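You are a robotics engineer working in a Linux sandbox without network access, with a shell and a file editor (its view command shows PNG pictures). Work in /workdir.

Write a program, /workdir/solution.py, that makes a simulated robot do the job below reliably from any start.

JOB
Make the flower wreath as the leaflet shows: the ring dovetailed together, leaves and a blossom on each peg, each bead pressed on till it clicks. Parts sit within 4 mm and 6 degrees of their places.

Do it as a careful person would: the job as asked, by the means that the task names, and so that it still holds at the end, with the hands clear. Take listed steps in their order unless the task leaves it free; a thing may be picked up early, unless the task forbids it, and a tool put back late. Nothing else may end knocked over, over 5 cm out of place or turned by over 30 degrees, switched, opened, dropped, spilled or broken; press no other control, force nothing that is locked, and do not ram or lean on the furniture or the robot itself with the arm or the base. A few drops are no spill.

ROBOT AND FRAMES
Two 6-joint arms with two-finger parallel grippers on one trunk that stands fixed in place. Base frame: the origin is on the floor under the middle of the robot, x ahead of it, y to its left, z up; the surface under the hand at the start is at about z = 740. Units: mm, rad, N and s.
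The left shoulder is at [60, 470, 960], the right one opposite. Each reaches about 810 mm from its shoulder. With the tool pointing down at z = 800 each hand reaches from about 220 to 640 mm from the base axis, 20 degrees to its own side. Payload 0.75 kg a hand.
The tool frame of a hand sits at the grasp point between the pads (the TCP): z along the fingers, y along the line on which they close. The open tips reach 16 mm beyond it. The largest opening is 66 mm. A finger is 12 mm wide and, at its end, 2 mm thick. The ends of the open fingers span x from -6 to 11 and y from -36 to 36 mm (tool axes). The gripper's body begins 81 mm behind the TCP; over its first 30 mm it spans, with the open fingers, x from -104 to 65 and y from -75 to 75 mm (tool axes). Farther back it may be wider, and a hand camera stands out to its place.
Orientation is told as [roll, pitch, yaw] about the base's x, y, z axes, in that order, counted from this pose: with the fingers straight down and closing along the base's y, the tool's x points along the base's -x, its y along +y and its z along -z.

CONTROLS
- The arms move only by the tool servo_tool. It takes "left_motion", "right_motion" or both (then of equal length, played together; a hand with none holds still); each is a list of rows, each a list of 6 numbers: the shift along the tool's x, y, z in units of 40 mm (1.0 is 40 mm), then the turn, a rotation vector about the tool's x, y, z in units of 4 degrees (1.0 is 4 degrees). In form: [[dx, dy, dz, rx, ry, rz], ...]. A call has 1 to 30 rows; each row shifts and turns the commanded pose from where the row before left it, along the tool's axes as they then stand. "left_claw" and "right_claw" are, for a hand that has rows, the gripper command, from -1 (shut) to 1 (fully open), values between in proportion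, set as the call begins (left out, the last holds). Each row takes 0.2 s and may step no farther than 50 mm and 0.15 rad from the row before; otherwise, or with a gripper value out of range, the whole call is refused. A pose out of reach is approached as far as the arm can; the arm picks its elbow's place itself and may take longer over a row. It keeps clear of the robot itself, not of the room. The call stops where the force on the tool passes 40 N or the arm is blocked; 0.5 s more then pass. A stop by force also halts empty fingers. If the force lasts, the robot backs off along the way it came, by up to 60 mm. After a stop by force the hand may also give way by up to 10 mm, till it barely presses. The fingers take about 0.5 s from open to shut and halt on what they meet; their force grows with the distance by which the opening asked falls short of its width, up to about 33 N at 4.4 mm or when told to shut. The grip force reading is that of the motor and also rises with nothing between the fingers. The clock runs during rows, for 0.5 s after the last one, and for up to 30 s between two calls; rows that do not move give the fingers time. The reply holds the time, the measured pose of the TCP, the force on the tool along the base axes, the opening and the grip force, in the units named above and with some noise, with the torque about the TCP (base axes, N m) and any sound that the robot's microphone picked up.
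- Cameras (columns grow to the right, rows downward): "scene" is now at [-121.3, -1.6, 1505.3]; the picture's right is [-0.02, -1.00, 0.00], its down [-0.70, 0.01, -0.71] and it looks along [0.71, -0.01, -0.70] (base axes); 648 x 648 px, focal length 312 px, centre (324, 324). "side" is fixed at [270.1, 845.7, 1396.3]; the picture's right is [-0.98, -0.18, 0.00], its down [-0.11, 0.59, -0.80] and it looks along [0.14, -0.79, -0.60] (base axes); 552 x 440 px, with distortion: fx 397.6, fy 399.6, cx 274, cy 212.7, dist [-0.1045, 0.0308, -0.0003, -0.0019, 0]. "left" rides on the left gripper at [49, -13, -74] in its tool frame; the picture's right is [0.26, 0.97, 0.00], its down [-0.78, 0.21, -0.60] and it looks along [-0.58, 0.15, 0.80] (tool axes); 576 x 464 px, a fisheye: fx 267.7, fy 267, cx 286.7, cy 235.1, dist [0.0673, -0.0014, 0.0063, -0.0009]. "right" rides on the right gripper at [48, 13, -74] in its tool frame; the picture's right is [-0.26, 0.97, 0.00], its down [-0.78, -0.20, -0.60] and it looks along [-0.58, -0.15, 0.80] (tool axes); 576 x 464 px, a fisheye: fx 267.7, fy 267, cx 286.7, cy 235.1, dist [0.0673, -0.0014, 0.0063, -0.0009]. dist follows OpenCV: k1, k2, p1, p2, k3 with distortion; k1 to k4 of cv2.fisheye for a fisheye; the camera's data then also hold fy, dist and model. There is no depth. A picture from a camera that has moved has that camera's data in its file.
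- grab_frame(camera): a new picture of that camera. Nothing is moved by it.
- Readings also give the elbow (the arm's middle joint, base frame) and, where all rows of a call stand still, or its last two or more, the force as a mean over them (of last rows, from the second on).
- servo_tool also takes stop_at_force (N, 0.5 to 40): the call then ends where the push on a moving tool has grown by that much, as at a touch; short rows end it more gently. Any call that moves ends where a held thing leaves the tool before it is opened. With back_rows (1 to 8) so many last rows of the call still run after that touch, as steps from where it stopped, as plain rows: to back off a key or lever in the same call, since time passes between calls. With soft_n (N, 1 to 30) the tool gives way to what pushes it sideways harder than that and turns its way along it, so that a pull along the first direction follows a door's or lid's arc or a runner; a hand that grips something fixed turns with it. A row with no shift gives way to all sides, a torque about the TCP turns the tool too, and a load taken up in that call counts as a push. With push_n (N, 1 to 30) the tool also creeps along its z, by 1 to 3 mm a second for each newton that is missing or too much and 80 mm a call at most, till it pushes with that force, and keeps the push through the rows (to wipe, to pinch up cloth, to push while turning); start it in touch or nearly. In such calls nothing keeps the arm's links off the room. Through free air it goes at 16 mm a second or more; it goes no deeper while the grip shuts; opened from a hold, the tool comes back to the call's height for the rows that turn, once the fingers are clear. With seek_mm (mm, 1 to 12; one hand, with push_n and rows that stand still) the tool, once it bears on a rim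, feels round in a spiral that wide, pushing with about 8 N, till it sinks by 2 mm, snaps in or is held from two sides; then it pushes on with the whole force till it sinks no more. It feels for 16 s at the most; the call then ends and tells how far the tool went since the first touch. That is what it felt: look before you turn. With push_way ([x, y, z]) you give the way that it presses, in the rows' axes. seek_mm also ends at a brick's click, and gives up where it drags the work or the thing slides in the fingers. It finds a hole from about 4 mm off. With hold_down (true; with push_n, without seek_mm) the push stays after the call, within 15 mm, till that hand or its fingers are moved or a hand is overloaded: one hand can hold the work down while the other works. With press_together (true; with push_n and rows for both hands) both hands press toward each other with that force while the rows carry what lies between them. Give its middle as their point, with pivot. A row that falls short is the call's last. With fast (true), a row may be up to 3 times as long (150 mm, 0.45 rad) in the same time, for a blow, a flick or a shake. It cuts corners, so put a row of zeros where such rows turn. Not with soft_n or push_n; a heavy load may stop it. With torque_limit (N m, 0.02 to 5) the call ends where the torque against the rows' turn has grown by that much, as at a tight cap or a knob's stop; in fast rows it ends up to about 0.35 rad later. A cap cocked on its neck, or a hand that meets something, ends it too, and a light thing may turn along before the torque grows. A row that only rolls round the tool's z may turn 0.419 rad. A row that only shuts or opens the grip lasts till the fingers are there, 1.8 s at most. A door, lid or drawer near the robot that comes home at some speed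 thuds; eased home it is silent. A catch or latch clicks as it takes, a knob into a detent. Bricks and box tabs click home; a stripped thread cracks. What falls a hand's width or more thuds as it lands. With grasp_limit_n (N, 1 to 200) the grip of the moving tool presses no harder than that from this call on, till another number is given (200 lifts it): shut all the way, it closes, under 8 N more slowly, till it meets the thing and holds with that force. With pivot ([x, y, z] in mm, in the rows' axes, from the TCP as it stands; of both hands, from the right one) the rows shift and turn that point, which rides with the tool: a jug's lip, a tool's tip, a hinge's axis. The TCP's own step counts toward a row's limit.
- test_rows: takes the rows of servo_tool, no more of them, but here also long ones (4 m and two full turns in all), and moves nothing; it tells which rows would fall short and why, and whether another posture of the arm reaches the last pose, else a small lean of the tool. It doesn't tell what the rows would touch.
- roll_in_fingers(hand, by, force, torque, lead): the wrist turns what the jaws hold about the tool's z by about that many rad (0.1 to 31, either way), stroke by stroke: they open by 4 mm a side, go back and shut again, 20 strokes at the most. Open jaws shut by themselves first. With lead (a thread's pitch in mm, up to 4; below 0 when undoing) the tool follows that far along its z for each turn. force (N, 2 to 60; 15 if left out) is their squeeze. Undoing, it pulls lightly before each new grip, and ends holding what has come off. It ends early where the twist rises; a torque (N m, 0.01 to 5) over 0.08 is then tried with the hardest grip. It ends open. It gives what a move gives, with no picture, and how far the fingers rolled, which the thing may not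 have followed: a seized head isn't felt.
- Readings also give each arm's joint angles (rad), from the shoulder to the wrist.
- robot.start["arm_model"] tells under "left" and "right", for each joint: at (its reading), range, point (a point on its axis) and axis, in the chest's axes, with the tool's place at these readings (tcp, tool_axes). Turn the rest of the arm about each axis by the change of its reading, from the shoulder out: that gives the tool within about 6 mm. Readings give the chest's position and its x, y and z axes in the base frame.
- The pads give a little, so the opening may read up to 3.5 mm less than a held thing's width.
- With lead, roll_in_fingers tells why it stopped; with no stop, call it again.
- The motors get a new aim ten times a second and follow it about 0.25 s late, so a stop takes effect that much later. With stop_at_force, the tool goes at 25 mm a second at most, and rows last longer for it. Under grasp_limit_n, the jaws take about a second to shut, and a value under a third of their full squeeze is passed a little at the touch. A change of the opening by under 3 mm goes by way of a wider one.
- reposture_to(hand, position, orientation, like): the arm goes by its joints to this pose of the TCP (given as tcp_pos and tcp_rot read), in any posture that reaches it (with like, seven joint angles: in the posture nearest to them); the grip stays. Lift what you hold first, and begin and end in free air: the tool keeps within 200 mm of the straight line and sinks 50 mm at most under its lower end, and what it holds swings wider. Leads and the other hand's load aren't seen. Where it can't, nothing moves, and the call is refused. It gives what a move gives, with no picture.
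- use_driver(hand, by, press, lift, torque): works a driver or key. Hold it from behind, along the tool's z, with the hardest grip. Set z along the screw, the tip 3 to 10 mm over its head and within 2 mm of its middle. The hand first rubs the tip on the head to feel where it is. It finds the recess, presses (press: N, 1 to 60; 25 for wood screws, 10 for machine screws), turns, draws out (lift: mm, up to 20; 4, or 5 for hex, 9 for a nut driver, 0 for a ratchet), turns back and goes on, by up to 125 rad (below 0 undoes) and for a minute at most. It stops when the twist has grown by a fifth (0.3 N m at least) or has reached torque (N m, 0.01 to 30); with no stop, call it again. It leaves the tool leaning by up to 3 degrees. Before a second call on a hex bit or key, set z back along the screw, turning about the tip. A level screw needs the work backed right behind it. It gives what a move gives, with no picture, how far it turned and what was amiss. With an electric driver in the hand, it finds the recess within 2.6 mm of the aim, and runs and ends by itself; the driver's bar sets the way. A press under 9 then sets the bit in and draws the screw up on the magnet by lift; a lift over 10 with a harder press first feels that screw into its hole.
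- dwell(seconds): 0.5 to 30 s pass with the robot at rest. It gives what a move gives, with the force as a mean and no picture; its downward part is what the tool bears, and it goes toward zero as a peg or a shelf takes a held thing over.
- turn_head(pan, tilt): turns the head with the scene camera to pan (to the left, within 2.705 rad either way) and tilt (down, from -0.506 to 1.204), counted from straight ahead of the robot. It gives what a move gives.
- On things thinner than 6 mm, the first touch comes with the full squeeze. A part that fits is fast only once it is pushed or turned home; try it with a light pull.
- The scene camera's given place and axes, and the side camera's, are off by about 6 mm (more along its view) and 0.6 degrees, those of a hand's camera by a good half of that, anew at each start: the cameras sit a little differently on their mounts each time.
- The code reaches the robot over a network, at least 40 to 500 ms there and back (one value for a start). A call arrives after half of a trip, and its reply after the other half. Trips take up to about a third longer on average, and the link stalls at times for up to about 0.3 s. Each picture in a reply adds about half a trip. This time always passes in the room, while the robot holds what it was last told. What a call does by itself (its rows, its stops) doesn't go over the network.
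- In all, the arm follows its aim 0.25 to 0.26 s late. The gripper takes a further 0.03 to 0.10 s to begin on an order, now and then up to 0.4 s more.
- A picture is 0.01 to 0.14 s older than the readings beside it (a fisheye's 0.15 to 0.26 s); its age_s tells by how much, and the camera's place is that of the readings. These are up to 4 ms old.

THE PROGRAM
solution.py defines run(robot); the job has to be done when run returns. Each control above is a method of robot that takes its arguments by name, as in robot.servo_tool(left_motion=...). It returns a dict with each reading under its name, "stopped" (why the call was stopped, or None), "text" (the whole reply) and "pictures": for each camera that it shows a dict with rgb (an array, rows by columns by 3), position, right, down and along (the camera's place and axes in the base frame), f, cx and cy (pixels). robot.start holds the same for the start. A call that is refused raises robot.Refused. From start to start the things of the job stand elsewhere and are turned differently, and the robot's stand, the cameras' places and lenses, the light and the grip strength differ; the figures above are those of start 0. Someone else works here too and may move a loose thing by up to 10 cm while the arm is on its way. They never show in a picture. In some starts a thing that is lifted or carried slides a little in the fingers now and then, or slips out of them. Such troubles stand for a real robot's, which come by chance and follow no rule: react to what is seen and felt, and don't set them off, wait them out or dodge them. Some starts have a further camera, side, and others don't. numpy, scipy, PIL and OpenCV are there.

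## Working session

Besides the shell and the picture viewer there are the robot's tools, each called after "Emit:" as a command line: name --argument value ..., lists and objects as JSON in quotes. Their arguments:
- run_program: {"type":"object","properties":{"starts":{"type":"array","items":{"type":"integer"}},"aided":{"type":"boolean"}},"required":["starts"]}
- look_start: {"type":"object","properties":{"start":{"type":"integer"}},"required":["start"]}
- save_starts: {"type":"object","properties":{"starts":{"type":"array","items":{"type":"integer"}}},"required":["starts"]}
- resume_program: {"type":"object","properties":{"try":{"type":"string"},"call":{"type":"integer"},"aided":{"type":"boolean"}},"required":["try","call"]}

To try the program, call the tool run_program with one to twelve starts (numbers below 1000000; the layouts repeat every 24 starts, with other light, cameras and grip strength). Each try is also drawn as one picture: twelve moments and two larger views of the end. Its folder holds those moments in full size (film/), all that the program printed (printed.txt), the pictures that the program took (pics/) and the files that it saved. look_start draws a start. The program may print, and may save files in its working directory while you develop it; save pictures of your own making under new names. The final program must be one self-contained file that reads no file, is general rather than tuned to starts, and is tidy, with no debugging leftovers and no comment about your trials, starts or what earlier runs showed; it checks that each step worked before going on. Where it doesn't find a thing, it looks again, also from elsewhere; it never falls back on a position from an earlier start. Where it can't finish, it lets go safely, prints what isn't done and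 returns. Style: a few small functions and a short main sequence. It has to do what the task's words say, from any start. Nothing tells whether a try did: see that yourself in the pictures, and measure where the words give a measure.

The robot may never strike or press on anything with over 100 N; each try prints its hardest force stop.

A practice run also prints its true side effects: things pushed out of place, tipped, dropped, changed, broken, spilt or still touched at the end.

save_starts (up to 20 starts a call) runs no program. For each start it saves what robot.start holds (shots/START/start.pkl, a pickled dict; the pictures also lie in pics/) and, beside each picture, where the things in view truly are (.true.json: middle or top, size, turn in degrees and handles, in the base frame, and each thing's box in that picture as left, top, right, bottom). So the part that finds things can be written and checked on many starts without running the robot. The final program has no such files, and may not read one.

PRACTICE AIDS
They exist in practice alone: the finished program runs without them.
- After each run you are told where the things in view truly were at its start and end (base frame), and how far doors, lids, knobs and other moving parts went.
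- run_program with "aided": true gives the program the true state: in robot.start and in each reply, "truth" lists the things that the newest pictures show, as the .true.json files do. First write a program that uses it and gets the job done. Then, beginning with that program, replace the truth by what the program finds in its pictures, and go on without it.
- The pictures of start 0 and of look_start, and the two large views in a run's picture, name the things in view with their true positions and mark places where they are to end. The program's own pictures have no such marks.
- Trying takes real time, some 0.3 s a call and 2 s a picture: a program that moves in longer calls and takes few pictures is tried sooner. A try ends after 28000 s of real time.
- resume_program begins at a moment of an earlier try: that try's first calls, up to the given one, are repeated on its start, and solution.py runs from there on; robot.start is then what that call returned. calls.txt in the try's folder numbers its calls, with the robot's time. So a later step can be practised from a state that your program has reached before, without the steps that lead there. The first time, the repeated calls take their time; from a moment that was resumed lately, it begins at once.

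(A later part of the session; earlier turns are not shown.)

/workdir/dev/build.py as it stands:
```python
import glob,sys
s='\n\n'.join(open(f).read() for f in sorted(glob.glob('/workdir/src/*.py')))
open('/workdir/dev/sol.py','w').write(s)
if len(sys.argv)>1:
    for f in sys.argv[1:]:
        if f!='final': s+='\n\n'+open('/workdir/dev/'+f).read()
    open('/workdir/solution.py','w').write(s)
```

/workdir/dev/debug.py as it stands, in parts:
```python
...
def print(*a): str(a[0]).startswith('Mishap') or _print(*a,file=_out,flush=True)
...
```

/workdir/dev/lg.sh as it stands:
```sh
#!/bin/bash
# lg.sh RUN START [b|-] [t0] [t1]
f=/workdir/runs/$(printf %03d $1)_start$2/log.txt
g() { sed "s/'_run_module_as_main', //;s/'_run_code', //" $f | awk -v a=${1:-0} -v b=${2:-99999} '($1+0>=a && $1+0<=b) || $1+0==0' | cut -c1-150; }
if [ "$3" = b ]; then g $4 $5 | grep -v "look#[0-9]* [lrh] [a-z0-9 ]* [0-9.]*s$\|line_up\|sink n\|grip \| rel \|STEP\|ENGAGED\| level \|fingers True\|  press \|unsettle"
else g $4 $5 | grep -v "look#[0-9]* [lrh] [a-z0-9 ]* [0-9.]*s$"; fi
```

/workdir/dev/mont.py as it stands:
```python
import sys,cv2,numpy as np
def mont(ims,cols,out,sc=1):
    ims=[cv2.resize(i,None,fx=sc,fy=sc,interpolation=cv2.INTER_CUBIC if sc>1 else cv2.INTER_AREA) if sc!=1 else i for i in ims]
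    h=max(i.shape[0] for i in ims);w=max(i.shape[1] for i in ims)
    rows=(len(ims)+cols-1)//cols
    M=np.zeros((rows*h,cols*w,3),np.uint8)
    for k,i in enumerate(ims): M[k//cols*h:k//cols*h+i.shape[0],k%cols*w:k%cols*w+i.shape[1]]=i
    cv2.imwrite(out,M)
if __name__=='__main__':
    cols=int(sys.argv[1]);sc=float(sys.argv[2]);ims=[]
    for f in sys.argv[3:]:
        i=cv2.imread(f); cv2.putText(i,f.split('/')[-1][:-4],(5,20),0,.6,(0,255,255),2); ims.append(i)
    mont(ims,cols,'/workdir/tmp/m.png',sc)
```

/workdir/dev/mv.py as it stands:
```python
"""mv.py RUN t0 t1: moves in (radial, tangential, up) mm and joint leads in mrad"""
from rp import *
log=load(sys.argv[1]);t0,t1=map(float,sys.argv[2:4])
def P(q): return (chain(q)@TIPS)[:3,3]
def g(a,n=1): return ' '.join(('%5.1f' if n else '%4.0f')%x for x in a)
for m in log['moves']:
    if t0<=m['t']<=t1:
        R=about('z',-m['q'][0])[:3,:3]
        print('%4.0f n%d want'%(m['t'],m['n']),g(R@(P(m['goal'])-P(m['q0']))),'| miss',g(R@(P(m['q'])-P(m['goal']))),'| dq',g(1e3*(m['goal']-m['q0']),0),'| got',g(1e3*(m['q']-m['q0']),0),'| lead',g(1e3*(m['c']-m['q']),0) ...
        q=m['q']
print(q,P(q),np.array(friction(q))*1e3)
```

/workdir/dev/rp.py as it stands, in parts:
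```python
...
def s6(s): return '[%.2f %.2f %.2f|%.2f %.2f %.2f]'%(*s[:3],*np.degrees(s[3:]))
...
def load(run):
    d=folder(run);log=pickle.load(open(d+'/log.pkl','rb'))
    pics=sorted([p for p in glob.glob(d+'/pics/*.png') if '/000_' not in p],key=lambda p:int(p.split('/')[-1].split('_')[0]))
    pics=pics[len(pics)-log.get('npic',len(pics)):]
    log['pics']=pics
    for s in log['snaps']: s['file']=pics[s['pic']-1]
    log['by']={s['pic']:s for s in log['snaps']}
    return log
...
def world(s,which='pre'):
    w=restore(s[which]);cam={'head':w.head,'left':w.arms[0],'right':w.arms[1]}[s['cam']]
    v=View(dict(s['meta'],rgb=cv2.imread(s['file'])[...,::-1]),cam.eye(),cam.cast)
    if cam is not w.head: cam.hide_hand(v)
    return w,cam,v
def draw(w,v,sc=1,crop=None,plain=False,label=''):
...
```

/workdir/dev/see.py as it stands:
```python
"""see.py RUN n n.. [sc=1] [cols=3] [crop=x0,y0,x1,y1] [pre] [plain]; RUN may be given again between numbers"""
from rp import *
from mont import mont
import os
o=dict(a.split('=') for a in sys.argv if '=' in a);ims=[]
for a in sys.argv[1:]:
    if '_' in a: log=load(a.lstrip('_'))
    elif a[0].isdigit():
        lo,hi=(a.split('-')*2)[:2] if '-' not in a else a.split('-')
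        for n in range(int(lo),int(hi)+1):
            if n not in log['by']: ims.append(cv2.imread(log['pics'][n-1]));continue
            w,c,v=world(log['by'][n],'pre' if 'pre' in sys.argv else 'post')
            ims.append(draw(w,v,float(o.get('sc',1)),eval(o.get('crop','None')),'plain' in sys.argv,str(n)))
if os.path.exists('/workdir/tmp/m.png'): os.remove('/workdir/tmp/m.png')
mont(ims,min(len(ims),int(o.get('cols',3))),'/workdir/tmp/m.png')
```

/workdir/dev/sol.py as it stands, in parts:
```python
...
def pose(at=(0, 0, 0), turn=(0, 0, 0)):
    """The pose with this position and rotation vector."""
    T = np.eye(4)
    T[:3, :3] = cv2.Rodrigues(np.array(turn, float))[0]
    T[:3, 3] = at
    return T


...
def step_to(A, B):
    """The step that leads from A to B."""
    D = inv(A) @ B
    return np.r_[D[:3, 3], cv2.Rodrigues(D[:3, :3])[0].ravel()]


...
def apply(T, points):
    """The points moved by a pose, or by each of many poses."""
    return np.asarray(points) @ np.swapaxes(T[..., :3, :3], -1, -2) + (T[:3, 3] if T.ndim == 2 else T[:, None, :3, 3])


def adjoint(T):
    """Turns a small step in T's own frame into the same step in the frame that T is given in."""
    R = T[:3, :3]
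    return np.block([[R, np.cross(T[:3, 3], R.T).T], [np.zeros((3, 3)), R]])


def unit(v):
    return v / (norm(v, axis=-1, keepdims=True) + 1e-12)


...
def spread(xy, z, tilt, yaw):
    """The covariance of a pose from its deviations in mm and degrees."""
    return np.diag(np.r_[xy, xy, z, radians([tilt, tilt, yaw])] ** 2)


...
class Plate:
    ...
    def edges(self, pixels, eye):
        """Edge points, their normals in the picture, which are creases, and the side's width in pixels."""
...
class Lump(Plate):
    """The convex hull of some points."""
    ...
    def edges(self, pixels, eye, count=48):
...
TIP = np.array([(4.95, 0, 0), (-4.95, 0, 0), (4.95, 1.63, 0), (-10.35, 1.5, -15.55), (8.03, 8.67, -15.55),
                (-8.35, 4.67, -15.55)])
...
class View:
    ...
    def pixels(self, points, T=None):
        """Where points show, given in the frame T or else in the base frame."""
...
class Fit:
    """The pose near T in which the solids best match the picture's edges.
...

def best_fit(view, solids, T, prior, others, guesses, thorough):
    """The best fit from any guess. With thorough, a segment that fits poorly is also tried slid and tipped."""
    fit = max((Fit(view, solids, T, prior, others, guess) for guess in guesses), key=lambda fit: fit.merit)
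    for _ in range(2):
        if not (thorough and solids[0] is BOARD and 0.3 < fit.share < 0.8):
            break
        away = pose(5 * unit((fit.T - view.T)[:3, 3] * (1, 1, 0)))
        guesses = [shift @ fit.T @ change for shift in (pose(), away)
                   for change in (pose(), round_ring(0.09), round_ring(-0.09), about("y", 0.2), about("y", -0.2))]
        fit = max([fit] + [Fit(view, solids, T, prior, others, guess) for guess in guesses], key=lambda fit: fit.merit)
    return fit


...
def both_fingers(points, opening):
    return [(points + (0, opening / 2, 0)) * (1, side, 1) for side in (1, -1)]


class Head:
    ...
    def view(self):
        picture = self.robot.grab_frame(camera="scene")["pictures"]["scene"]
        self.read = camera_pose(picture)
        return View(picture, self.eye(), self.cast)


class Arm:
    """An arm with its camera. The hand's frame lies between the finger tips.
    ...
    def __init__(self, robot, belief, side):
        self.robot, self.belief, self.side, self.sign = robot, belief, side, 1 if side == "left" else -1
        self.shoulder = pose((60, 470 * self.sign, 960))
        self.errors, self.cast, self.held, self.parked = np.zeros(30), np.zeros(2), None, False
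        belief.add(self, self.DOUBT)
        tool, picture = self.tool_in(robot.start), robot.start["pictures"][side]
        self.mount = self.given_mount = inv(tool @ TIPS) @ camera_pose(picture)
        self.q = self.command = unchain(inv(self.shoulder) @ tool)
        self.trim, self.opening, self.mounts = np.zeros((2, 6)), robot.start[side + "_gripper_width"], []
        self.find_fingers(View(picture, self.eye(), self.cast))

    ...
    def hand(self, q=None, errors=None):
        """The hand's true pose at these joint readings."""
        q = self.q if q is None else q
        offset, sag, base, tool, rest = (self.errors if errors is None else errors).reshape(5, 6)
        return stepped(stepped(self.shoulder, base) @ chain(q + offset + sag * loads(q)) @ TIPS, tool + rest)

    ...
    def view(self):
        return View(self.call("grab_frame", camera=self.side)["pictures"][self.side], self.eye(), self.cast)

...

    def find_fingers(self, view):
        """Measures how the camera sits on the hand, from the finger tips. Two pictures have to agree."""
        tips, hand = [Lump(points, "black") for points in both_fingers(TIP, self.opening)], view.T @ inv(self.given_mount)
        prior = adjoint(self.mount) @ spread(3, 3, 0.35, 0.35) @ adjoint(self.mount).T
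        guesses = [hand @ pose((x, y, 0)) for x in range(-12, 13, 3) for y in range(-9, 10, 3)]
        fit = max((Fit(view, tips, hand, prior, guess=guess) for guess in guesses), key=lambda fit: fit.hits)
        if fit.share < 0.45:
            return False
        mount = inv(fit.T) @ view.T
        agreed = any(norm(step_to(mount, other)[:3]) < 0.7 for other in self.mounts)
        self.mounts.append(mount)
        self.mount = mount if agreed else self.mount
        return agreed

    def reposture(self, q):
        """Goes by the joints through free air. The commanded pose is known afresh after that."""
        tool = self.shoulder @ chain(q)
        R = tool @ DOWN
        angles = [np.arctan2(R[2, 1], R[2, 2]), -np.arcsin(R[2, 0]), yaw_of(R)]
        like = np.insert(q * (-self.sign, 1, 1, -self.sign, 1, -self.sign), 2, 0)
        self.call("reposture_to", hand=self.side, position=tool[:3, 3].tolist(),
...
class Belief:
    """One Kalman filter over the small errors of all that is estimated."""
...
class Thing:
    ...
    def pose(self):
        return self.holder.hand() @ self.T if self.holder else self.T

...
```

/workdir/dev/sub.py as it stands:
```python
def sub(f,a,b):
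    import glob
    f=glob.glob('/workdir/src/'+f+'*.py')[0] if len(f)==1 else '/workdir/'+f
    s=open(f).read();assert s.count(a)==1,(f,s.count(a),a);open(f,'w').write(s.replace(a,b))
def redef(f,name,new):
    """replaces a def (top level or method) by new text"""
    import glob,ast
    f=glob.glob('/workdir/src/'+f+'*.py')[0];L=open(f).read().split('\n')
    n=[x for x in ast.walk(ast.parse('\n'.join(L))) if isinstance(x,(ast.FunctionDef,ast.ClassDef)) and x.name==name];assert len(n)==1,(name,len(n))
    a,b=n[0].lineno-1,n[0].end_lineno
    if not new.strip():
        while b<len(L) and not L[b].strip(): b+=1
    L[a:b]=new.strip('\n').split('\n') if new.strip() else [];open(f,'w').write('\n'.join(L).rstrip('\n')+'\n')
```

```bash
cd /workdir && grep "look#" runs/020_start6/log.txt | awk '$1>130 && $1<190' ; python3 dev/see.py 20_6 14 15 16 17 sc=0.85 cols=2; python3 dev/mv.py 20_6 140 162 | head -20; grep -n "heard\|TEXT" runs/020_start6/log.txt | head
```

```text
 134  look#16 l be3 se3 se4 tr0 0.6s
 145  look#17 l le2 ma0 se0 se1 0.1s
 147  look#18 l ma0 se0 se1 0.1s
 168  look#19 l ma0 se0 se1 0.2s
 170  look#20 l ma0 se0 se1 0.1s
 145 n3 want   0.2  -1.1 -37.0 | miss   0.6   0.3   1.1 | dq   -5   71    9   21  -79  -28 | got   -4   71    5   21  -74  -28 | lead   -4   -6    3    3   -8   -3
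 147 n1 want  -0.8  -0.2  -9.0 | miss   0.6   0.3   0.9 | dq   -0   16    4    3  -20   -3 | got    0   16    2    3  -17   -2 | lead   -2   -6    3    4   -7   -4
 148 n1 want  -0.6  -0.3  -4.1 | miss   0.6   0.3   1.4 | dq   -1    7    2    1   -9   -2 | got   -0    5    0    2   -6   -3 | lead   -3   -4    3    2   -7   -3
 149 n1 want  -0.6  -0.3  -2.5 | miss   0.7   0.3   2.4 | dq   -0    4    2   -1   -4   -0 | got    0    0   -0   -0    0    0 | lead   -1   -2    3   -2  -10   -1
 150 n1 want  -1.0  -0.5  -2.5 | miss   1.1   0.4   2.5 | dq   -1    3    4   -0   -6   -1 | got   -0    0   -0    0    0   -0 | lead   -3   -2    6   -1  -12   -4
 151 n1 want  -1.5  -0.6  -2.5 | miss   1.6   0.6   2.5 | dq   -1    2    7   -0   -7   -1 | got   -0   -0    1    2   -2   -2 | lead   -3   -3    8   -2  -12   -3
 152 n1 want  -2.0  -0.8  -2.5 | miss   1.9   0.7   2.5 | dq   -1    1    8   -2   -6    0 | got   -0   -0    0    0   -0   -0 | lead   -3   -6   11   -4  -14    1
 153 n1 want  -2.3  -0.9  -2.5 | miss   2.4   0.7   2.6 | dq   -1    0    9   -2   -7   -0 | got   -1   -2    5    3   -7   -3 | lead   -3  -19    9   -7   -9    2
 154 n1 want  -2.7  -0.8  -2.5 | miss   2.9   0.7   2.5 | dq   -0    1    7   -5   -1    2 | got    0   -1    3   -1   -6    1 | lead   -2   -3    9   -7   -4    5
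 155 n1 want  -3.3  -0.8  -2.5 | miss   3.1   0.7   2.6 | dq   -1    1    6   -4    4    2 | got   -1   -1    1    2   -1    3 | lead   -3   -2   10  -10    5    2
 156 n1 want  -3.4  -0.7  -2.6 | miss   3.3   0.7   2.5 | dq   -0    1    6   -6    3   -1 | got    1    0   -1   -3    2    5 | lead   -1   -3   14   -8    4   -9
 157 n2 want  -0.5  -0.0 -10.2 | miss   3.0   0.3  10.2 | dq    1   25  -10   -2   -6   -6 | got    1    8  -17   -4   11  -15 | lead    2   13   -0   -3  -25    5
 158 n2 want  -3.0  -0.3 -11.7 | miss   3.1   0.5  11.6 | dq   -0   20    7    3  -20    9 | got   -2   -1    5   10   -7   -5 | lead    0   18   11   -6  -21   16
 160 n2 want  -3.1  -0.5 -13.1 | miss   3.2   0.3  13.2 | dq    2   24    2   -6  -15   13 | got    1   -2    5   -3   -8    3 | lead    3   24    5   -9  -16   13
 161 n4 want  -0.4   0.3  46.9 | miss  -1.6  -0.3  -7.2 | dq   -0  -92   -8  -15   99   22 | got    1  -80   -4  -19   89   26 | lead   -2  -35   -4    2    6   -5
[-0.66  0.68  1.46  0.17  0.84  2.37] [ 437.32 -299.05 -175.47] [[ -2.9  -48.17 -10.    -2.8   -3.7   -3.4 ]
 [  2.9   -8.47   2.     1.8    3.7    3.4 ]]
```

View /workdir/tmp/m.png

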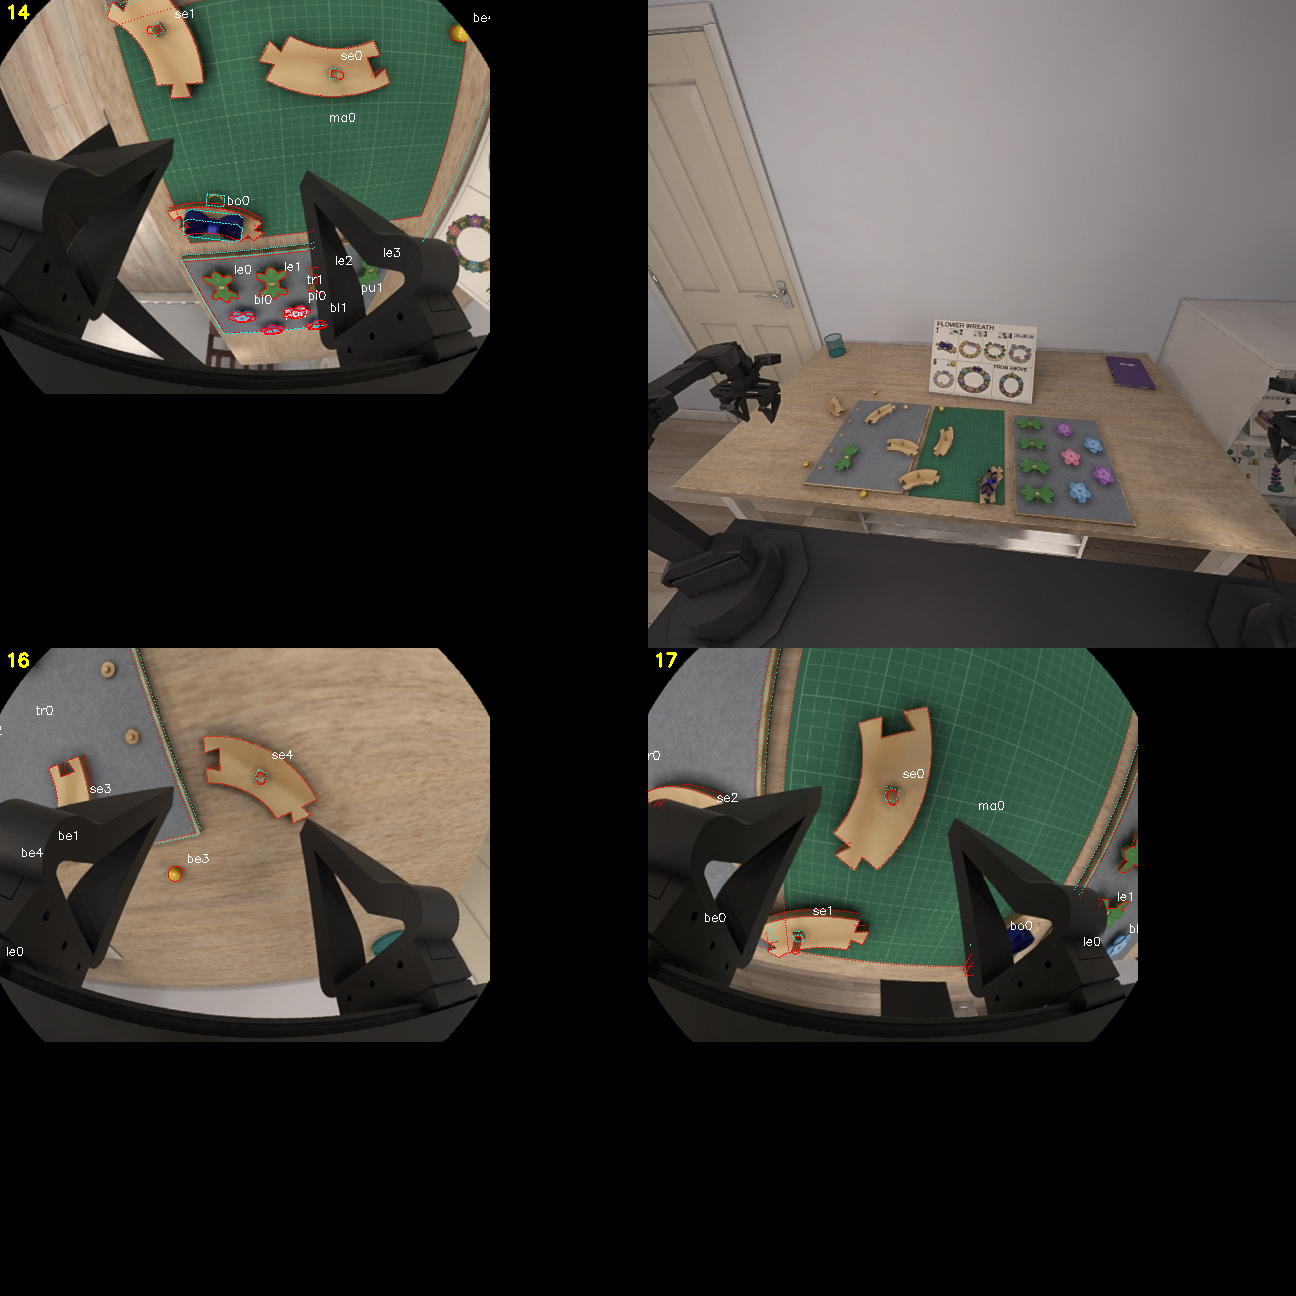

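```bash
cd /workdir && grep -h "fingers" runs/020_start6/log.txt; for s in 0 1 2 3 4 5 7 8 9 10 11; do echo $s $(grep -h "fingers True" runs/020_start$s/log.txt | cut -c19-); done; cat > dev/t_f.py <<'E'
from rp import *
log=load(sys.argv[1]);ims=[]
for n in sys.argv[2:]:
    w,c,v=world(log['by'][int(n)],'post');x0,y0,x1,y1=140,100,420,300;sc=2.3
    im=draw(w,v,sc,(x0,y0,x1,y1))
    for p in both_fingers(TIP,c.opening):
        L=Lump(p,'black');T=c.hand();px=v.pixels(L.edges(lambda p:v.pixels(p,T),None)[0],T)
        for q in px: cv2.circle(im,tuple(((q-(x0,y0)+.5)*sc-.5).round().astype(int)),1,(0,255,255),-1)
    ims.append(im);print(c.opening)
cv2.imwrite('tmp/m.png',np.hstack(ims))
E
python3 dev/t_f.py 20_6 17 18
```

```text
   0 fingers False [4.8 1.4 -4.1|-0.2 -0.2 1.4]
   0 fingers False [2.6 4.1 -1.1|-0.1 -0.1 0.5]
  15 fingers True [2.6 4.2 -1.1|-0.1 -0.1 0.4]
  89 fingers False [-1.7 -0.9 0.7|0.1 0.5 -1.3]
  92 fingers True [-1.8 -0.9 0.6|0.1 0.5 -1.3]
0 [5.5 -0.7 0.3|-0.1 0.1 0.3] [-1.1 -0.0 -5.2|0.1 0.1 0.1]
1 [1.0 3.1 -7.1|-0.3 0.0 0.1] [0.7 0.7 -5.0|-0.0 0.0 -0.3]
2 [2.0 -2.1 -6.0|-0.0 -0.0 0.2] [4.1 -0.2 -5.5|0.1 0.2 -0.0]
3 [0.6 -3.9 -1.3|-0.2 -0.0 -0.1] [1.3 0.5 -1.5|0.0 0.1 -0.5]
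4 [4.5 1.5 3.5|-0.1 -0.0 0.1] [-2.8 3.4 -2.7|-0.1 0.1 -0.0]
5 [3.0 0.7 -2.7|-0.0 0.0 -0.0] [-2.2 2.9 -7.7|-0.0 -0.0 0.1]
7 [1.6 -5.2 -2.8|0.0 -0.0 -0.0] [-0.6 -3.3 1.4|0.1 0.3 -0.4]
8 [0.6 -1.6 -8.6|-0.0 -0.1 0.0] [0.3 1.6 -5.2|0.0 -0.1 -0.2]
9 [2.8 -0.7 -4.1|-0.1 0.0 0.1] [-2.0 -0.1 -0.3|-0.0 0.0 0.0]
10 [-2.2 0.1 -1.5|-0.0 -0.1 0.1] [-5.7 0.3 -3.5|-0.1 -0.0 -0.2]
11 [-1.0 -1.0 -2.7|0.1 0.1 -0.0] [1.5 -1.6 -1.3|-0.0 -0.0 0.2]
66.1
51.2
```

View /workdir/tmp/m.png

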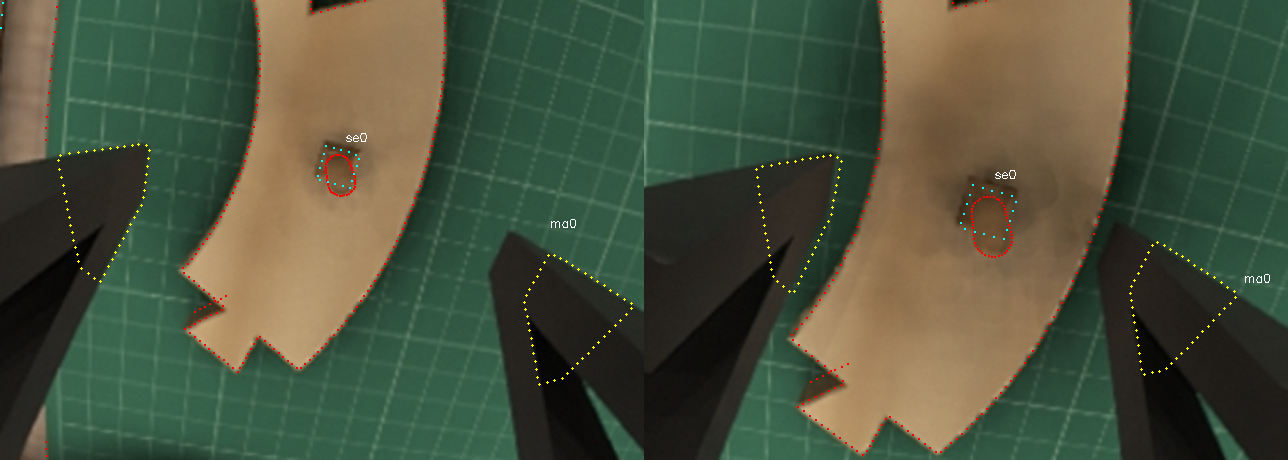

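```bash
cd /workdir && rm -rf tmp/src21 && cp -r src tmp/src21 && cat > dev/e1.py <<'E'
from sub import *
redef('d','find_fingers','''
    def find_fingers(self, view):
        """Measures how the camera sits on the hand, from both finger tips. Two pictures have to agree."""
        tips, hand = [Lump(points, "black") for points in both_fingers(TIP, self.opening)], view.T @ inv(self.given_mount)
        prior = adjoint(self.mount) @ spread(3, 6, 0.35, 0.35) @ adjoint(self.mount).T
        guesses = [hand @ pose((x, y, 0)) for x in range(-12, 13, 3) for y in range(-12, 13, 3)]
        for _ in range(2):
            fit = best_fit(view, tips, hand, prior, (), guesses)
            if not fit.hits:
                return False
            guesses = [pose(far * unit(apply(fit.T, tip.points[0]) - view.T[:3, 3])) @ fit.T
                       for tip in tips for far in range(-18, 19, 3)]
        if any(Fit(view, [tip], fit.T, prior / 1e4).share < 0.4 for tip in tips):
            return False
        mount = inv(fit.T) @ view.T
        agreed = any(norm(step_to(mount, other)[:3]) < 0.7 for other in self.mounts)
        self.mounts.append(mount)
        self.mount = mount if agreed else self.mount
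        return agreed
''')
sub('c','guesses, thorough):','guesses, thorough=False):')
E
python3 dev/e1.py && python3 dev/build.py && cat > dev/t_f2.py <<'E'
from rp import *
import sol
out=[]
F=sol.Fit
class G(F):
    def __init__(s,v,so,*a,**k):
        F.__init__(s,v,so,*a,**k)
        if len(so)==1: sh.append(s.share)
sol.Fit=G
for n in range(24):
    st=pickle.load(open('shots/%d/start.pkl'%n,'rb'))
    class R: start=st
    row=[]
    for side in('left','right'):
        sh=[];t=time.process_time();a=Arm(R,Belief(),side)
        row.append((s6(step_to(a.given_mount,a.mounts[0])) if a.mounts else 'NONE')+' %s'%np.array(sh))
    print(n,*row,'%.1f'%(time.process_time()-t))
E
python3 dev/t_f2.py
```

```text
0 [-0.93 -0.24 -5.24|-0.07 -0.01 0.04] [0.65 0.6 ] [5.37 -0.65 0.23|-0.07 0.16 0.38] [0.6  0.65] 0.6
1 [0.74 0.66 -5.06|-0.00 -0.00 -0.26] [0.65 0.67] [0.86 3.46 -7.05|-0.14 0.09 0.01] [0.52 0.65] 0.6
2 [4.20 -0.23 -5.65|0.08 0.12 -0.10] [0.65 0.62] [1.75 -1.97 -5.97|-0.01 0.12 0.18] [0.58 0.62] 0.5
3 [1.27 0.34 -1.41|-0.02 0.10 -0.45] [0.65 0.65] [0.70 -3.85 -1.19|-0.19 -0.07 -0.12] [0.65 0.65] 0.6
4 [-2.87 3.46 -2.68|-0.06 0.11 -0.04] [0.6  0.62] [4.30 1.57 3.50|-0.06 0.11 0.13] [0.62 0.65] 0.5
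5 [-2.13 2.97 -7.36|0.08 -0.03 0.12] [0.65 0.6 ] [3.00 0.60 -2.76|-0.09 0.04 0.01] [0.62 0.65] 0.5
6 [2.08 3.64 -12.29|0.04 0.21 0.23] [0.62 0.67] [2.58 4.07 -1.13|-0.17 -0.09 0.47] [0.62 0.65] 0.6
7 [-0.43 -3.12 1.26|0.19 0.15 -0.39] [0.65 0.52] [1.53 -5.22 -2.83|0.04 0.01 -0.04] [0.67 0.65] 0.6
8 [0.06 1.28 -4.80|-0.09 0.11 -0.12] [0.65 0.67] [0.54 -1.42 -8.52|0.10 -0.06 -0.03] [0.58 0.65] 0.6
9 [-1.97 -0.06 -0.32|-0.04 0.05 0.06] [0.58 0.65] [2.79 -0.58 -4.07|-0.05 0.03 0.03] [0.65 0.65] 0.6
10 [-5.89 0.29 -3.46|-0.10 0.08 -0.15] [0.65 0.62] NONE [0.35] 0.6
11 [1.47 -1.70 -1.27|-0.05 -0.02 0.25] [0.65 0.65] [-0.74 -1.04 -2.72|0.13 -0.07 -0.05] [0.58 0.65] 0.6
12 [-1.08 -0.20 -5.96|0.08 0.14 -0.16] [0.65 0.6 ] [-1.26 0.75 -4.77|-0.16 -0.13 -0.02] [0.62 0.65] 0.5
13 [-0.78 4.01 1.46|-0.15 0.02 0.04] [0.65 0.54] [0.61 -1.75 0.84|0.12 0.04 -0.00] [0.54 0.65] 0.6
14 [-2.03 3.47 -3.72|-0.16 -0.14 -0.07] [0.65 0.58] [0.29 3.23 -4.08|-0.02 0.13 -0.21] [0.52 0.62] 0.6
15 [-2.48 0.40 0.26|-0.11 -0.01 0.35] [0.65 0.58] [1.76 -3.37 -6.46|-0.10 -0.00 -0.11] [0.62 0.65] 0.6
16 [0.54 -1.82 3.86|-0.12 0.16 0.15] [0.65 0.65] [1.23 1.36 0.54|-0.06 0.07 -0.04] [0.56 0.67] 0.6
17 [-1.42 0.97 -4.09|0.18 0.09 -0.33] [0.65 0.58] [-0.76 2.71 -10.17|-0.17 -0.03 -0.00] [0.62 0.65] 0.7
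18 [-1.05 1.71 3.98|-0.43 0.03 0.03] [0.65 0.6 ] [-1.13 5.74 -2.45|-0.07 0.01 0.12] [0.54 0.6 ] 0.6
19 [0.28 -2.59 -0.22|0.02 0.08 -0.21] [0.65 0.52] [-0.02 -0.71 -0.18|0.09 -0.17 0.16] [0.58 0.6 ] 0.6
20 [3.24 -4.66 2.53|0.04 0.25 0.31] [0.62 0.65] [1.13 -1.88 -0.08|0.19 -0.03 0.25] [0.6  0.65] 0.6
21 [0.24 -1.43 -2.99|-0.03 0.14 -0.53] [0.65 0.65] [-6.28 -4.63 -4.15|-0.26 -0.22 0.26] [0.65 0.65] 0.6
22 [0.72 1.19 0.50|0.17 0.29 -0.15] [0.65 0.65] [-2.07 -2.70 -8.11|-0.02 -0.09 0.35] [0.62 0.65] 0.6
23 [4.06 -1.73 3.10|-0.06 0.09 0.39] [0.65 0.6 ] [7.34 -0.66 1.84|0.01 0.09 0.18] [0.62 0.65] 0.6
```

```bash
cd /workdir && cat > dev/t_f3.py <<'E'
from rp import *
D={}
for n in (0,1,3,4,8,11):
    log=load('20_%d'%n);cnt=collections.Counter()
    for s in log['snaps'][12:]:
        st=s['post'];cam=st['cams'][1+(s['cam']=='right')];o=round(cam['opening']/3)*3
        held=[t[0] for t in st['things'] if t[2]==s['cam']]
        key=(o,held[0][:2] if held else '')
        cnt[s['cam'],key]+=1
        if cnt[s['cam'],key]>4: continue
        w,c,v=world(s,'post');v.blind[:]=0
        tips=[Lump(p,'black') for p in both_fingers(TIP,c.opening)];r=[]
        for t in tips:
            F=max((Fit(v,[t],c.hand(),np.diag([4,9,1e-4,1e-8,1e-8,1e-8]),guess=c.hand()@pose((0,y,0))) for y in(-2,-1,0,1,2)),key=lambda F:F.hits)
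            if F.share>.3: r.append(F.step[:2])
        if len(r)==2: D.setdefault(key,[]).append((r[0][1]-r[1][1],(r[0][0]+r[1][0])/2,(r[0][1]+r[1][1])/2))
for k in sorted(D): print(k,len(D[k]),'gap excess, x, y',np.median(D[k],0),np.std(D[k],0))
E
python3 dev/t_f3.py
```

```text
(9, 'se') 1 gap excess, x, y [-0.4   0.01 -0.11] [0. 0. 0.]
(15, 'be') 27 gap excess, x, y [-0.26  0.03 -0.03] [0.47 0.12 0.26]
(18, 'le') 16 gap excess, x, y [ 0.2  -0.04 -0.11] [0.82 0.15 0.37]
(21, 'le') 4 gap excess, x, y [-0.13 -0.08 -0.17] [0.16 0.07 0.08]
(36, 'pu') 6 gap excess, x, y [-0.27  0.02 -0.05] [0.07 0.03 0.04]
(39, '') 37 gap excess, x, y [-0.16  0.02 -0.01] [0.34 0.21 0.15]
(39, 'se') 7 gap excess, x, y [-0.23  0.06 -0.05] [1.39 0.25 0.32]
(42, 'bo') 6 gap excess, x, y [ 2.25 -0.43  0.06] [1.28 0.24 1.17]
(42, 'le') 21 gap excess, x, y [ 0.15 -0.04  0.02] [0.53 0.44 0.31]
(42, 'se') 28 gap excess, x, y [ 2.35 -0.4   0.04] [1.52 0.31 0.75]
(45, 'bl') 2 gap excess, x, y [ 0.5  -0.85  0.4 ] [0.91 0.88 0.48]
(45, 'pu') 4 gap excess, x, y [-0.06  0.05 -0.06] [0.03 0.02 0.01]
(51, '') 29 gap excess, x, y [-0.1   0.01 -0.02] [1.89 0.39 0.94]
(51, 'bl') 19 gap excess, x, y [ 0.01 -0.01 -0.03] [0.41 0.27 0.24]
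(51, 'pi') 13 gap excess, x, y [-0.22  0.06  0.01] [0.37 0.29 0.18]
(51, 'pu') 16 gap excess, x, y [-0.28  0.03  0.04] [0.33 0.04 0.04]
(54, '') 11 gap excess, x, y [-0.07  0.02  0.  ] [0.34 0.21 0.02]
(57, '') 2 gap excess, x, y [ 0.25  0.03 -0.02] [0.   0.02 0.  ]
(60, '') 22 gap excess, x, y [-0.09  0.01 -0.  ] [0.2  0.02 0.02]
(66, '') 47 gap excess, x, y [-0.02  0.01  0.  ] [0.15 0.03 0.04]
```

```bash
cd /workdir; dev/lg.sh 20 9 b 700 1130 | cut -c1-140 | head -34; echo -----; dev/lg.sh 20 10 b 560 960 | cut -c1-140| head -40
```

```text
   0 fingers False [-2.0 -0.1 -0.3|-0.0 0.0 0.1]
   0 fingers False [2.8 -0.6 -4.1|-0.1 0.0 0.0]
 712 PUT le3 (398.6 -75.6 753.5 y150.8 t0.0) 3[-0.8 -0.4 0.6|-0.0 0.0 0.2]
 712 PICK call 359 le2 right cost 1.9 w20 (525.5 -215.6 760.0 y92.2 t0.0) lean -11 at [0.8 0.  0.5] to (493.6 -74.6 753.0 y30.8 t0.0)
 753 PUT le2 (493.0 -76.1 753.5 y30.4 t0.0) 4[-0.7 -0.4 0.9|0.5 0.0 0.3]
 753 PICK call 385 le1 right cost 4.8 w44 (605.3 -212.6 759.9 y92.1 t0.2) lean 37 at [-24.6  -0.    1.5] to (540.4 8.4 753.0 y91.1 t0.0)
 802 PUT le1 (539.1 8.4 753.4 y89.6 t0.0) 5[-0.2 -0.6 0.8|0.0 -0.3 -1.1]
 802 PICK call 416 bl0 right cost 2.1 w50 (385.6 -335.1 760.1 y45.2 t0.0) lean 30 at [-3.2  0.1 -0.1] to (394.7 90.6 757.0 y-96.0 t0.0)
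 893 PUT bl0 (393.2 92.3 757.4 y-95.0 t0.0) 1[-0.5 -0.0 0.3|0.1 -0.2 0.4]
 913 PICK call 481 pu1 right cost 1.0 w50 (594.5 -326.4 760.0 y48.2 t0.0) lean 11 at [ 2.5 -0.8 -0.8] to (346.8 7.3 757.0 y-178.3 t0.0)
 988 PUT pu1 (347.2 6.9 757.3 y-178.3 t0.0) 2[-1.8 -0.1 0.4|-0.1 0.5 0.0]
 993 STRIKE le1 (540.5 4.8 753.6 y90.4 t0.2)
 997 STRIKE se3 (499.4 -79.4 744.9 y-58.2 t8.9)
1000 STRIKE se1 (537.5 6.5 742.1 y0.6 t0.8)
1018 STRIKE bo0 (488.9 89.1 742.2 y59.9 t5.0)
1018 PICK call 537 le1 right cost 4.1 w44 (536.9 8.3 754.5 y89.6 t0.3) lean 30 at [-25.   -0.    1.2] to (612.0 -400.0 750.0 y-60.0 t0.0)
1054 STOPPED stopped in row 12 (right hand): the held thing left the tool; the commanded pose is now the measured one
1054 TEXT heard: thud
1054 TEXT stopped in row 12 (right hand): the held thing left the tool; the commanded pose is now the measured one
1054 TROUBLE the right arm stopped: stopped in row 12 (right hand): the held thing left the tool; the commanded pose is now ['lay_down', 'se
1056 TEXT heard: thud
1058 GATHER {'leaf'}
1062 NEW le4(464.8 9.3 754.9 y124.6 t0.6)
1062 gathered, lacking set()
1062 PICK call 558 le1 right cost 2.0 w44 (492.0 -75.1 753.8 y31.9 t0.2) lean -0 at [-27.   0.   0.] to (502.0 -268.0 750.0 y-30.0 t0.0)
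1072 TROUBLE the leaf lies otherwise than planned ['advance', 'lay_down', 'pick', 'grasp', 'confirm']
1078 PICK call 564 le1 right cost 1.5 w20 (482.2 -82.5 762.9 y72.3 t9.7) lean 11 at [ 1.4 -0.   0.9] to (524.0 -268.0 750.0 y-30.0 t0.0)
1118 PUT le1 (525.0 -267.4 750.0 y-30.1 t0.0)
1118 PICK call 585 le4 left cost 2.4 w44 (464.2 9.7 754.1 y124.7 t0.7) lean -11 at [26.2  0.   0.5] to (370.0 194.0 750.0 y-120.0 t0.0)
timeError: time cap

-----
   0 fingers False [-5.9 0.3 -3.5|-0.1 0.1 -0.2]
   0 fingers False [-2.4 0.1 -1.7|-0.1 -0.0 0.1]
 584 PUT le4 (494.6 86.7 753.5 y148.0 t0.0) 2[-0.9 0.3 0.6|-0.0 0.1 0.0]
 584 PICK call 304 le2 right cost 3.3 w44 (615.6 -209.6 760.0 y89.4 t0.1) lean 30 at [-25.   -0.    1.2] to (398.0 89.7 753.0 y29.1 t0.0)
 655 PUT le2 (400.5 89.8 753.5 y30.9 t0.0) 3[-0.2 -0.5 0.8|0.1 0.0 1.3]
 655 PICK call 341 le0 right cost 1.1 w20 (457.6 -208.5 760.0 y89.5 t0.1) lean 11 at [-0.8  0.   0.5] to (351.0 8.0 753.0 y-91.0 t0.0)
 705 PUT le0 (353.5 8.3 753.5 y-94.7 t0.0) 4[-0.7 0.6 0.7|-0.3 0.1 -3.9]
 705 PICK call 372 le3 right cost 1.0 w20 (377.0 -207.6 760.2 y89.7 t0.1) lean 11 at [-0.8  0.   0.5] to (399.1 -76.2 753.0 y148.8 t0.0)
 749 PUT le3 (403.8 -74.8 753.4 y148.4 t0.0) 5[-0.7 -0.3 0.5|-0.2 0.0 0.2]
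 749 PICK call 402 bl0 right cost 5.7 w50 (395.3 -322.3 760.0 y42.6 t0.0) lean 37 at [-3.4  0.5  0.2] to (547.4 4.8 757.0 y-73.4 t0.0)
 814 PUT bl0 (545.6 5.6 757.3 y-78.1 t0.0) 1[0.2 -0.7 0.5|-0.2 0.2 -4.9]
 814 PICK call 444 bl0 left cost inf w50 (545.6 5.6 757.3 y-78.1 t0.0) lean -42 at [ 2.5 -2.7  0.4] to (392.0 -268.0 750.0 y30.0 t0.0)
 814 TROUBLE no hand can get at a blue ['advance', 'lay_down', 'pick', 'grasp']
 818 PICK call 447 bl0 right cost 9.0 w50 (545.6 5.6 757.3 y-78.1 t0.0) lean -42 at [-1.8  3.2  0.4] to (546.2 5.9 757.0 y-73.2 t0.0)
 858 PUT bl0 (544.9 4.3 757.0 y-72.9 t0.0) 1[1.0 -1.1 -0.1|-0.3 -0.2 0.0]
 870 STRIKE le1 (545.2 5.2 753.3 y83.7 t0.5)
 870 PICK call 477 bl0 right cost 14.5 w50 (544.7 4.5 757.2 y-73.0 t0.0) lean 30 at [-3.2  0.1 -0.1] to (546.0 -268.0 750.0 y-156.0 t0.0)
 895 STOPPED stopped in row 30 (right hand): the held thing left the tool; the commanded pose is now the measured one
 895 TEXT stopped in row 30 (right hand): the held thing left the tool; the commanded pose is now the measured one
 895 TROUBLE the right arm stopped: stopped in row 30 (right hand): the held thing left the tool; the commanded pose is now ['lay_down', 'se
 898 GATHER {'blue'}
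 901 NEW bl1(589.9 -127.7 746.9 y51.6 t8.5)
 901 gathered, lacking set()
 901 PICK call 494 le1 right cost 7.9 w44 (544.4 5.2 753.2 y82.2 t0.3) lean 37 at [-24.6  -0.    1.5] to (545.5 6.5 753.0 y89.1 t0.0)
 953 PUT le1 (545.6 9.1 761.9 y90.8 t0.4) 1[3.1 0.7 5.3|-0.0 0.4 -1.8]
 953 PICK call 530 le1 right cost 4.4 w44 (545.6 9.1 761.9 y90.8 t0.4) lean 37 at [-24.6  -0.    1.5] to (634.0 -400.0 750.0 y60.0 t0.0)
Not done: the leaf at place 1, counted round the ring from the bow.
Not done: the blue at place 1, counted round the ring from the bow.
Not done: the purple at place 2, counted round the ring from the bow.
Not done: the pink at place 3, counted round the ring from the bow.
Not done: the purple at place 4, counted round the ring from the bow.
Not done: the blue at place 5, counted round the ring from the bow.
Not done: the bead at place 1, counted round the ring from the bow.
Not done: the bead at place 2, counted round the ring from the bow.
Not done: the bead at place 3, counted round the ring from the bow.
Not done: the bead at place 4, counted round the ring from the bow.
Not done: the bead at place 5, counted round the ring from the bow.
```

```bash
cd /workdir && dev/lg.sh 20 10 - 680 706 | tail -n +3| head -12; dev/lg.sh 20 10 - 770 815 | tail -n +3 | head -24;  echo; dev/lg.sh 20 9 - 825 893 | grep "rel\|PUT"; for s in 1 3 4 8 9 10 11; do grep -h "PUT [lbp][elui]" runs/020_start$s/log.txt | grep -v "PUT be" | grep "\[" | sed 's/.*PUT \(..\).*\[\(.*\)|.* \(.*\)\]/\1 \2 \3;/' | tr '\n' ' '; echo; done
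```

```text
 688  line_up n 2 off 0.70 -0.0 [0. 0.]
 689  sink n 1 off 1.68 -1.5
 689    rel [1.6 -0.9 14.0|-0.1 0.0 0.3] j3 1.35
 689  ENGAGED
 696  line_up n 5 off 0.57 0.0 [0.3 0.2]
 700  sink n 3 off 2.83 3.1
 702  grip 30.0 -> 29.6
 705  level le0 1.3 t0.5
 705 PUT le0 (353.5 8.3 753.5 y-94.7 t0.0) 4[-0.7 0.6 0.7|-0.3 0.1 -3.9]
 705 STEP leaf 5
 705 PICK call 372 le3 right cost 1.0 w20 (377.0 -207.6 760.2 y89.7 t0.1) lean 11 at [-0.8  0.   0.5] to (399.1 -76.2 753.0 y148.8 t0.0)
Not done: the leaf at place 1, counted round the ring from the bow.
 771  grip 0.0 -> 50.6
 789  line_up n 6 off 0.82 -0.1 [ 0.8 -0.2]
 792  sink n 2 off 2.17 3.2
 792    rel [-0.3 1.4 14.5|0.5 0.3 -0.5] j3 1.11
 797    rel [-0.6 1.2 23.4|0.7 0.4 -0.6] j3 1.11
 799  line_up n 1 off 0.50 1.6 [0. 0.]
 802  sink n 2 off 1.79 -3.6
 802    rel [0.9 -1.0 8.2|-0.3 -0.1 -0.2] j3 1.11
 802  ENGAGED
 805  line_up n 2 off 0.39 1.3 [-0.4 -0.1]
 809  sink n 3 off 2.37 3.2
 810  grip 61.7 -> 61.7
 814   unsettle le1 2
 814   unsettle se3 2
 814  level bl0 0.7 t0.3
 814 PUT bl0 (545.6 5.6 757.3 y-78.1 t0.0) 1[0.2 -0.7 0.5|-0.2 0.2 -4.9]
 814 PICK call 444 bl0 left cost inf w50 (545.6 5.6 757.3 y-78.1 t0.0) lean -42 at [ 2.5 -2.7  0.4] to (392.0 -268.0 750.0 y30.0 t0.0)
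 814 TROUBLE no hand can get at a blue ['advance', 'lay_down', 'pick', 'grasp']
Not done: the leaf at place 1, counted round the ring from the bow.
Not done: the blue at place 1, counted round the ring from the bow.
Not done: the purple at place 2, counted round the ring from the bow.
Not done: the pink at place 3, counted round the ring from the bow.
Not done: the purple at place 4, counted round the ring from the bow.
Not done: the blue at place 5, counted round the ring from the bow.

 845    rel [-1.0 0.7 14.9|0.5 -0.0 -0.2] j3 1.04
 850    rel [-0.7 1.0 22.4|0.4 -0.1 -0.2] j3 1.04
 856    rel [-0.7 0.6 14.7|0.2 0.3 -0.1] j3 1.05
 858    rel [-0.9 0.0 19.5|-0.1 0.1 -0.3] j3 1.05
 864    rel [-1.1 0.6 15.5|0.1 0.7 -0.2] j3 1.07
 868    rel [-0.8 0.3 20.3|-0.1 0.5 -0.1] j3 1.07
 872    rel [-1.7 0.8 15.7|0.2 0.7 0.1] j3 1.06
 876    rel [-4.0 1.5 24.6|0.4 1.3 0.1] j3 1.05
 884    rel [0.8 -0.7 12.2|0.1 0.2 -0.3] j3 1.06
 893 PUT bl0 (393.2 92.3 757.4 y-95.0 t0.0) 1[-0.5 -0.0 0.3|0.1 -0.2 0.4]
le -0.1 -0.6 0.5 -0.0; le -0.3 1.6 0.5 -0.0; le -0.4 0.3 0.5 0.3; le 0.1 -0.3 0.7 -0.2; le -0.3 0.0 0.8 -1.6; bl 0.4 -1.2 0.3 7.1; bl 0.2 -0.0 0.5 -0.1; le -1.2 0.1 0.5 -0.3; bl 0.4 -0.0 0.5 -1.6; pu 0.0 -0.4 0.3 0.2; pi 0.3 -0.4 0.5 -0.3; pu 0.5 1.0 0.7 -0.5; bl 0.5 0.3 0.5 0.1; 
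le -0.3 0.4 0.3 -0.2; le -1.1 0.7 0.6 -0.3; le 0.0 0.6 0.5 0.1; le 0.2 -0.1 0.7 0.1; le 0.1 0.0 0.8 0.2; bl 0.3 -0.3 0.6 -0.0; pu 0.5 -0.4 0.7 -0.2; pi -0.3 -0.1 0.6 -0.5; pu 0.7 0.0 0.3 -0.5; bl 0.5 -0.7 0.6 0.1; 
le -0.4 0.1 0.3 0.0; le 0.1 -0.1 0.7 0.2; le 0.2 -0.4 1.0 0.1; le -0.2 0.7 1.0 -0.0; le 0.6 -0.2 0.9 -0.1; bl 0.5 -0.4 0.1 8.6; bl -0.1 -0.3 0.3 0.2; pu 0.3 -0.1 0.5 0.4; pi -0.4 0.8 0.3 0.0; pu -0.3 -0.1 0.8 0.5; bl -0.1 0.1 0.7 -0.2; 
le 0.1 0.6 0.8 1.6; le 0.1 -0.4 0.6 -1.5; le -0.8 -0.1 0.8 0.3; le -0.1 0.4 0.5 0.0; le 0.2 0.0 0.8 0.6; bl -0.1 0.2 1.2 -0.2; pu -0.5 0.4 0.3 0.6; pi -0.7 0.8 0.5 -1.0; pu 1.2 -0.1 0.0 -0.1; bl -1.0 -0.1 0.6 -0.2; 
le -0.1 0.5 0.7 -0.5; le -0.5 0.1 0.8 0.0; le -0.8 -0.4 0.6 0.2; le -0.7 -0.4 0.9 0.3; le -0.2 -0.6 0.8 -1.1; bl -0.5 -0.0 0.3 0.4; pu -1.8 -0.1 0.4 0.0; 
le -0.3 0.0 0.7 -1.6; le -0.9 0.3 0.6 0.0; le -0.2 -0.5 0.8 1.3; le -0.7 0.6 0.7 -3.9; le -0.7 -0.3 0.5 0.2; bl 0.2 -0.7 0.5 -4.9; bl 1.0 -1.1 -0.1 0.0; le 3.1 0.7 5.3 -1.8; 
le -0.7 -0.8 0.5 0.1; le 0.4 0.1 0.4 0.1; le -0.3 0.1 0.5 -0.5; le -0.1 0.3 0.7 0.0; le 0.1 0.0 0.7 -0.6; bl -0.0 0.0 0.4 -0.1; pu 0.1 -0.2 0.2 0.4; pi -0.1 0.4 0.3 -1.0; pu 0.3 0.2 0.3 0.1; bl -1.0 -0.7 0.5 -0.4; 
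```

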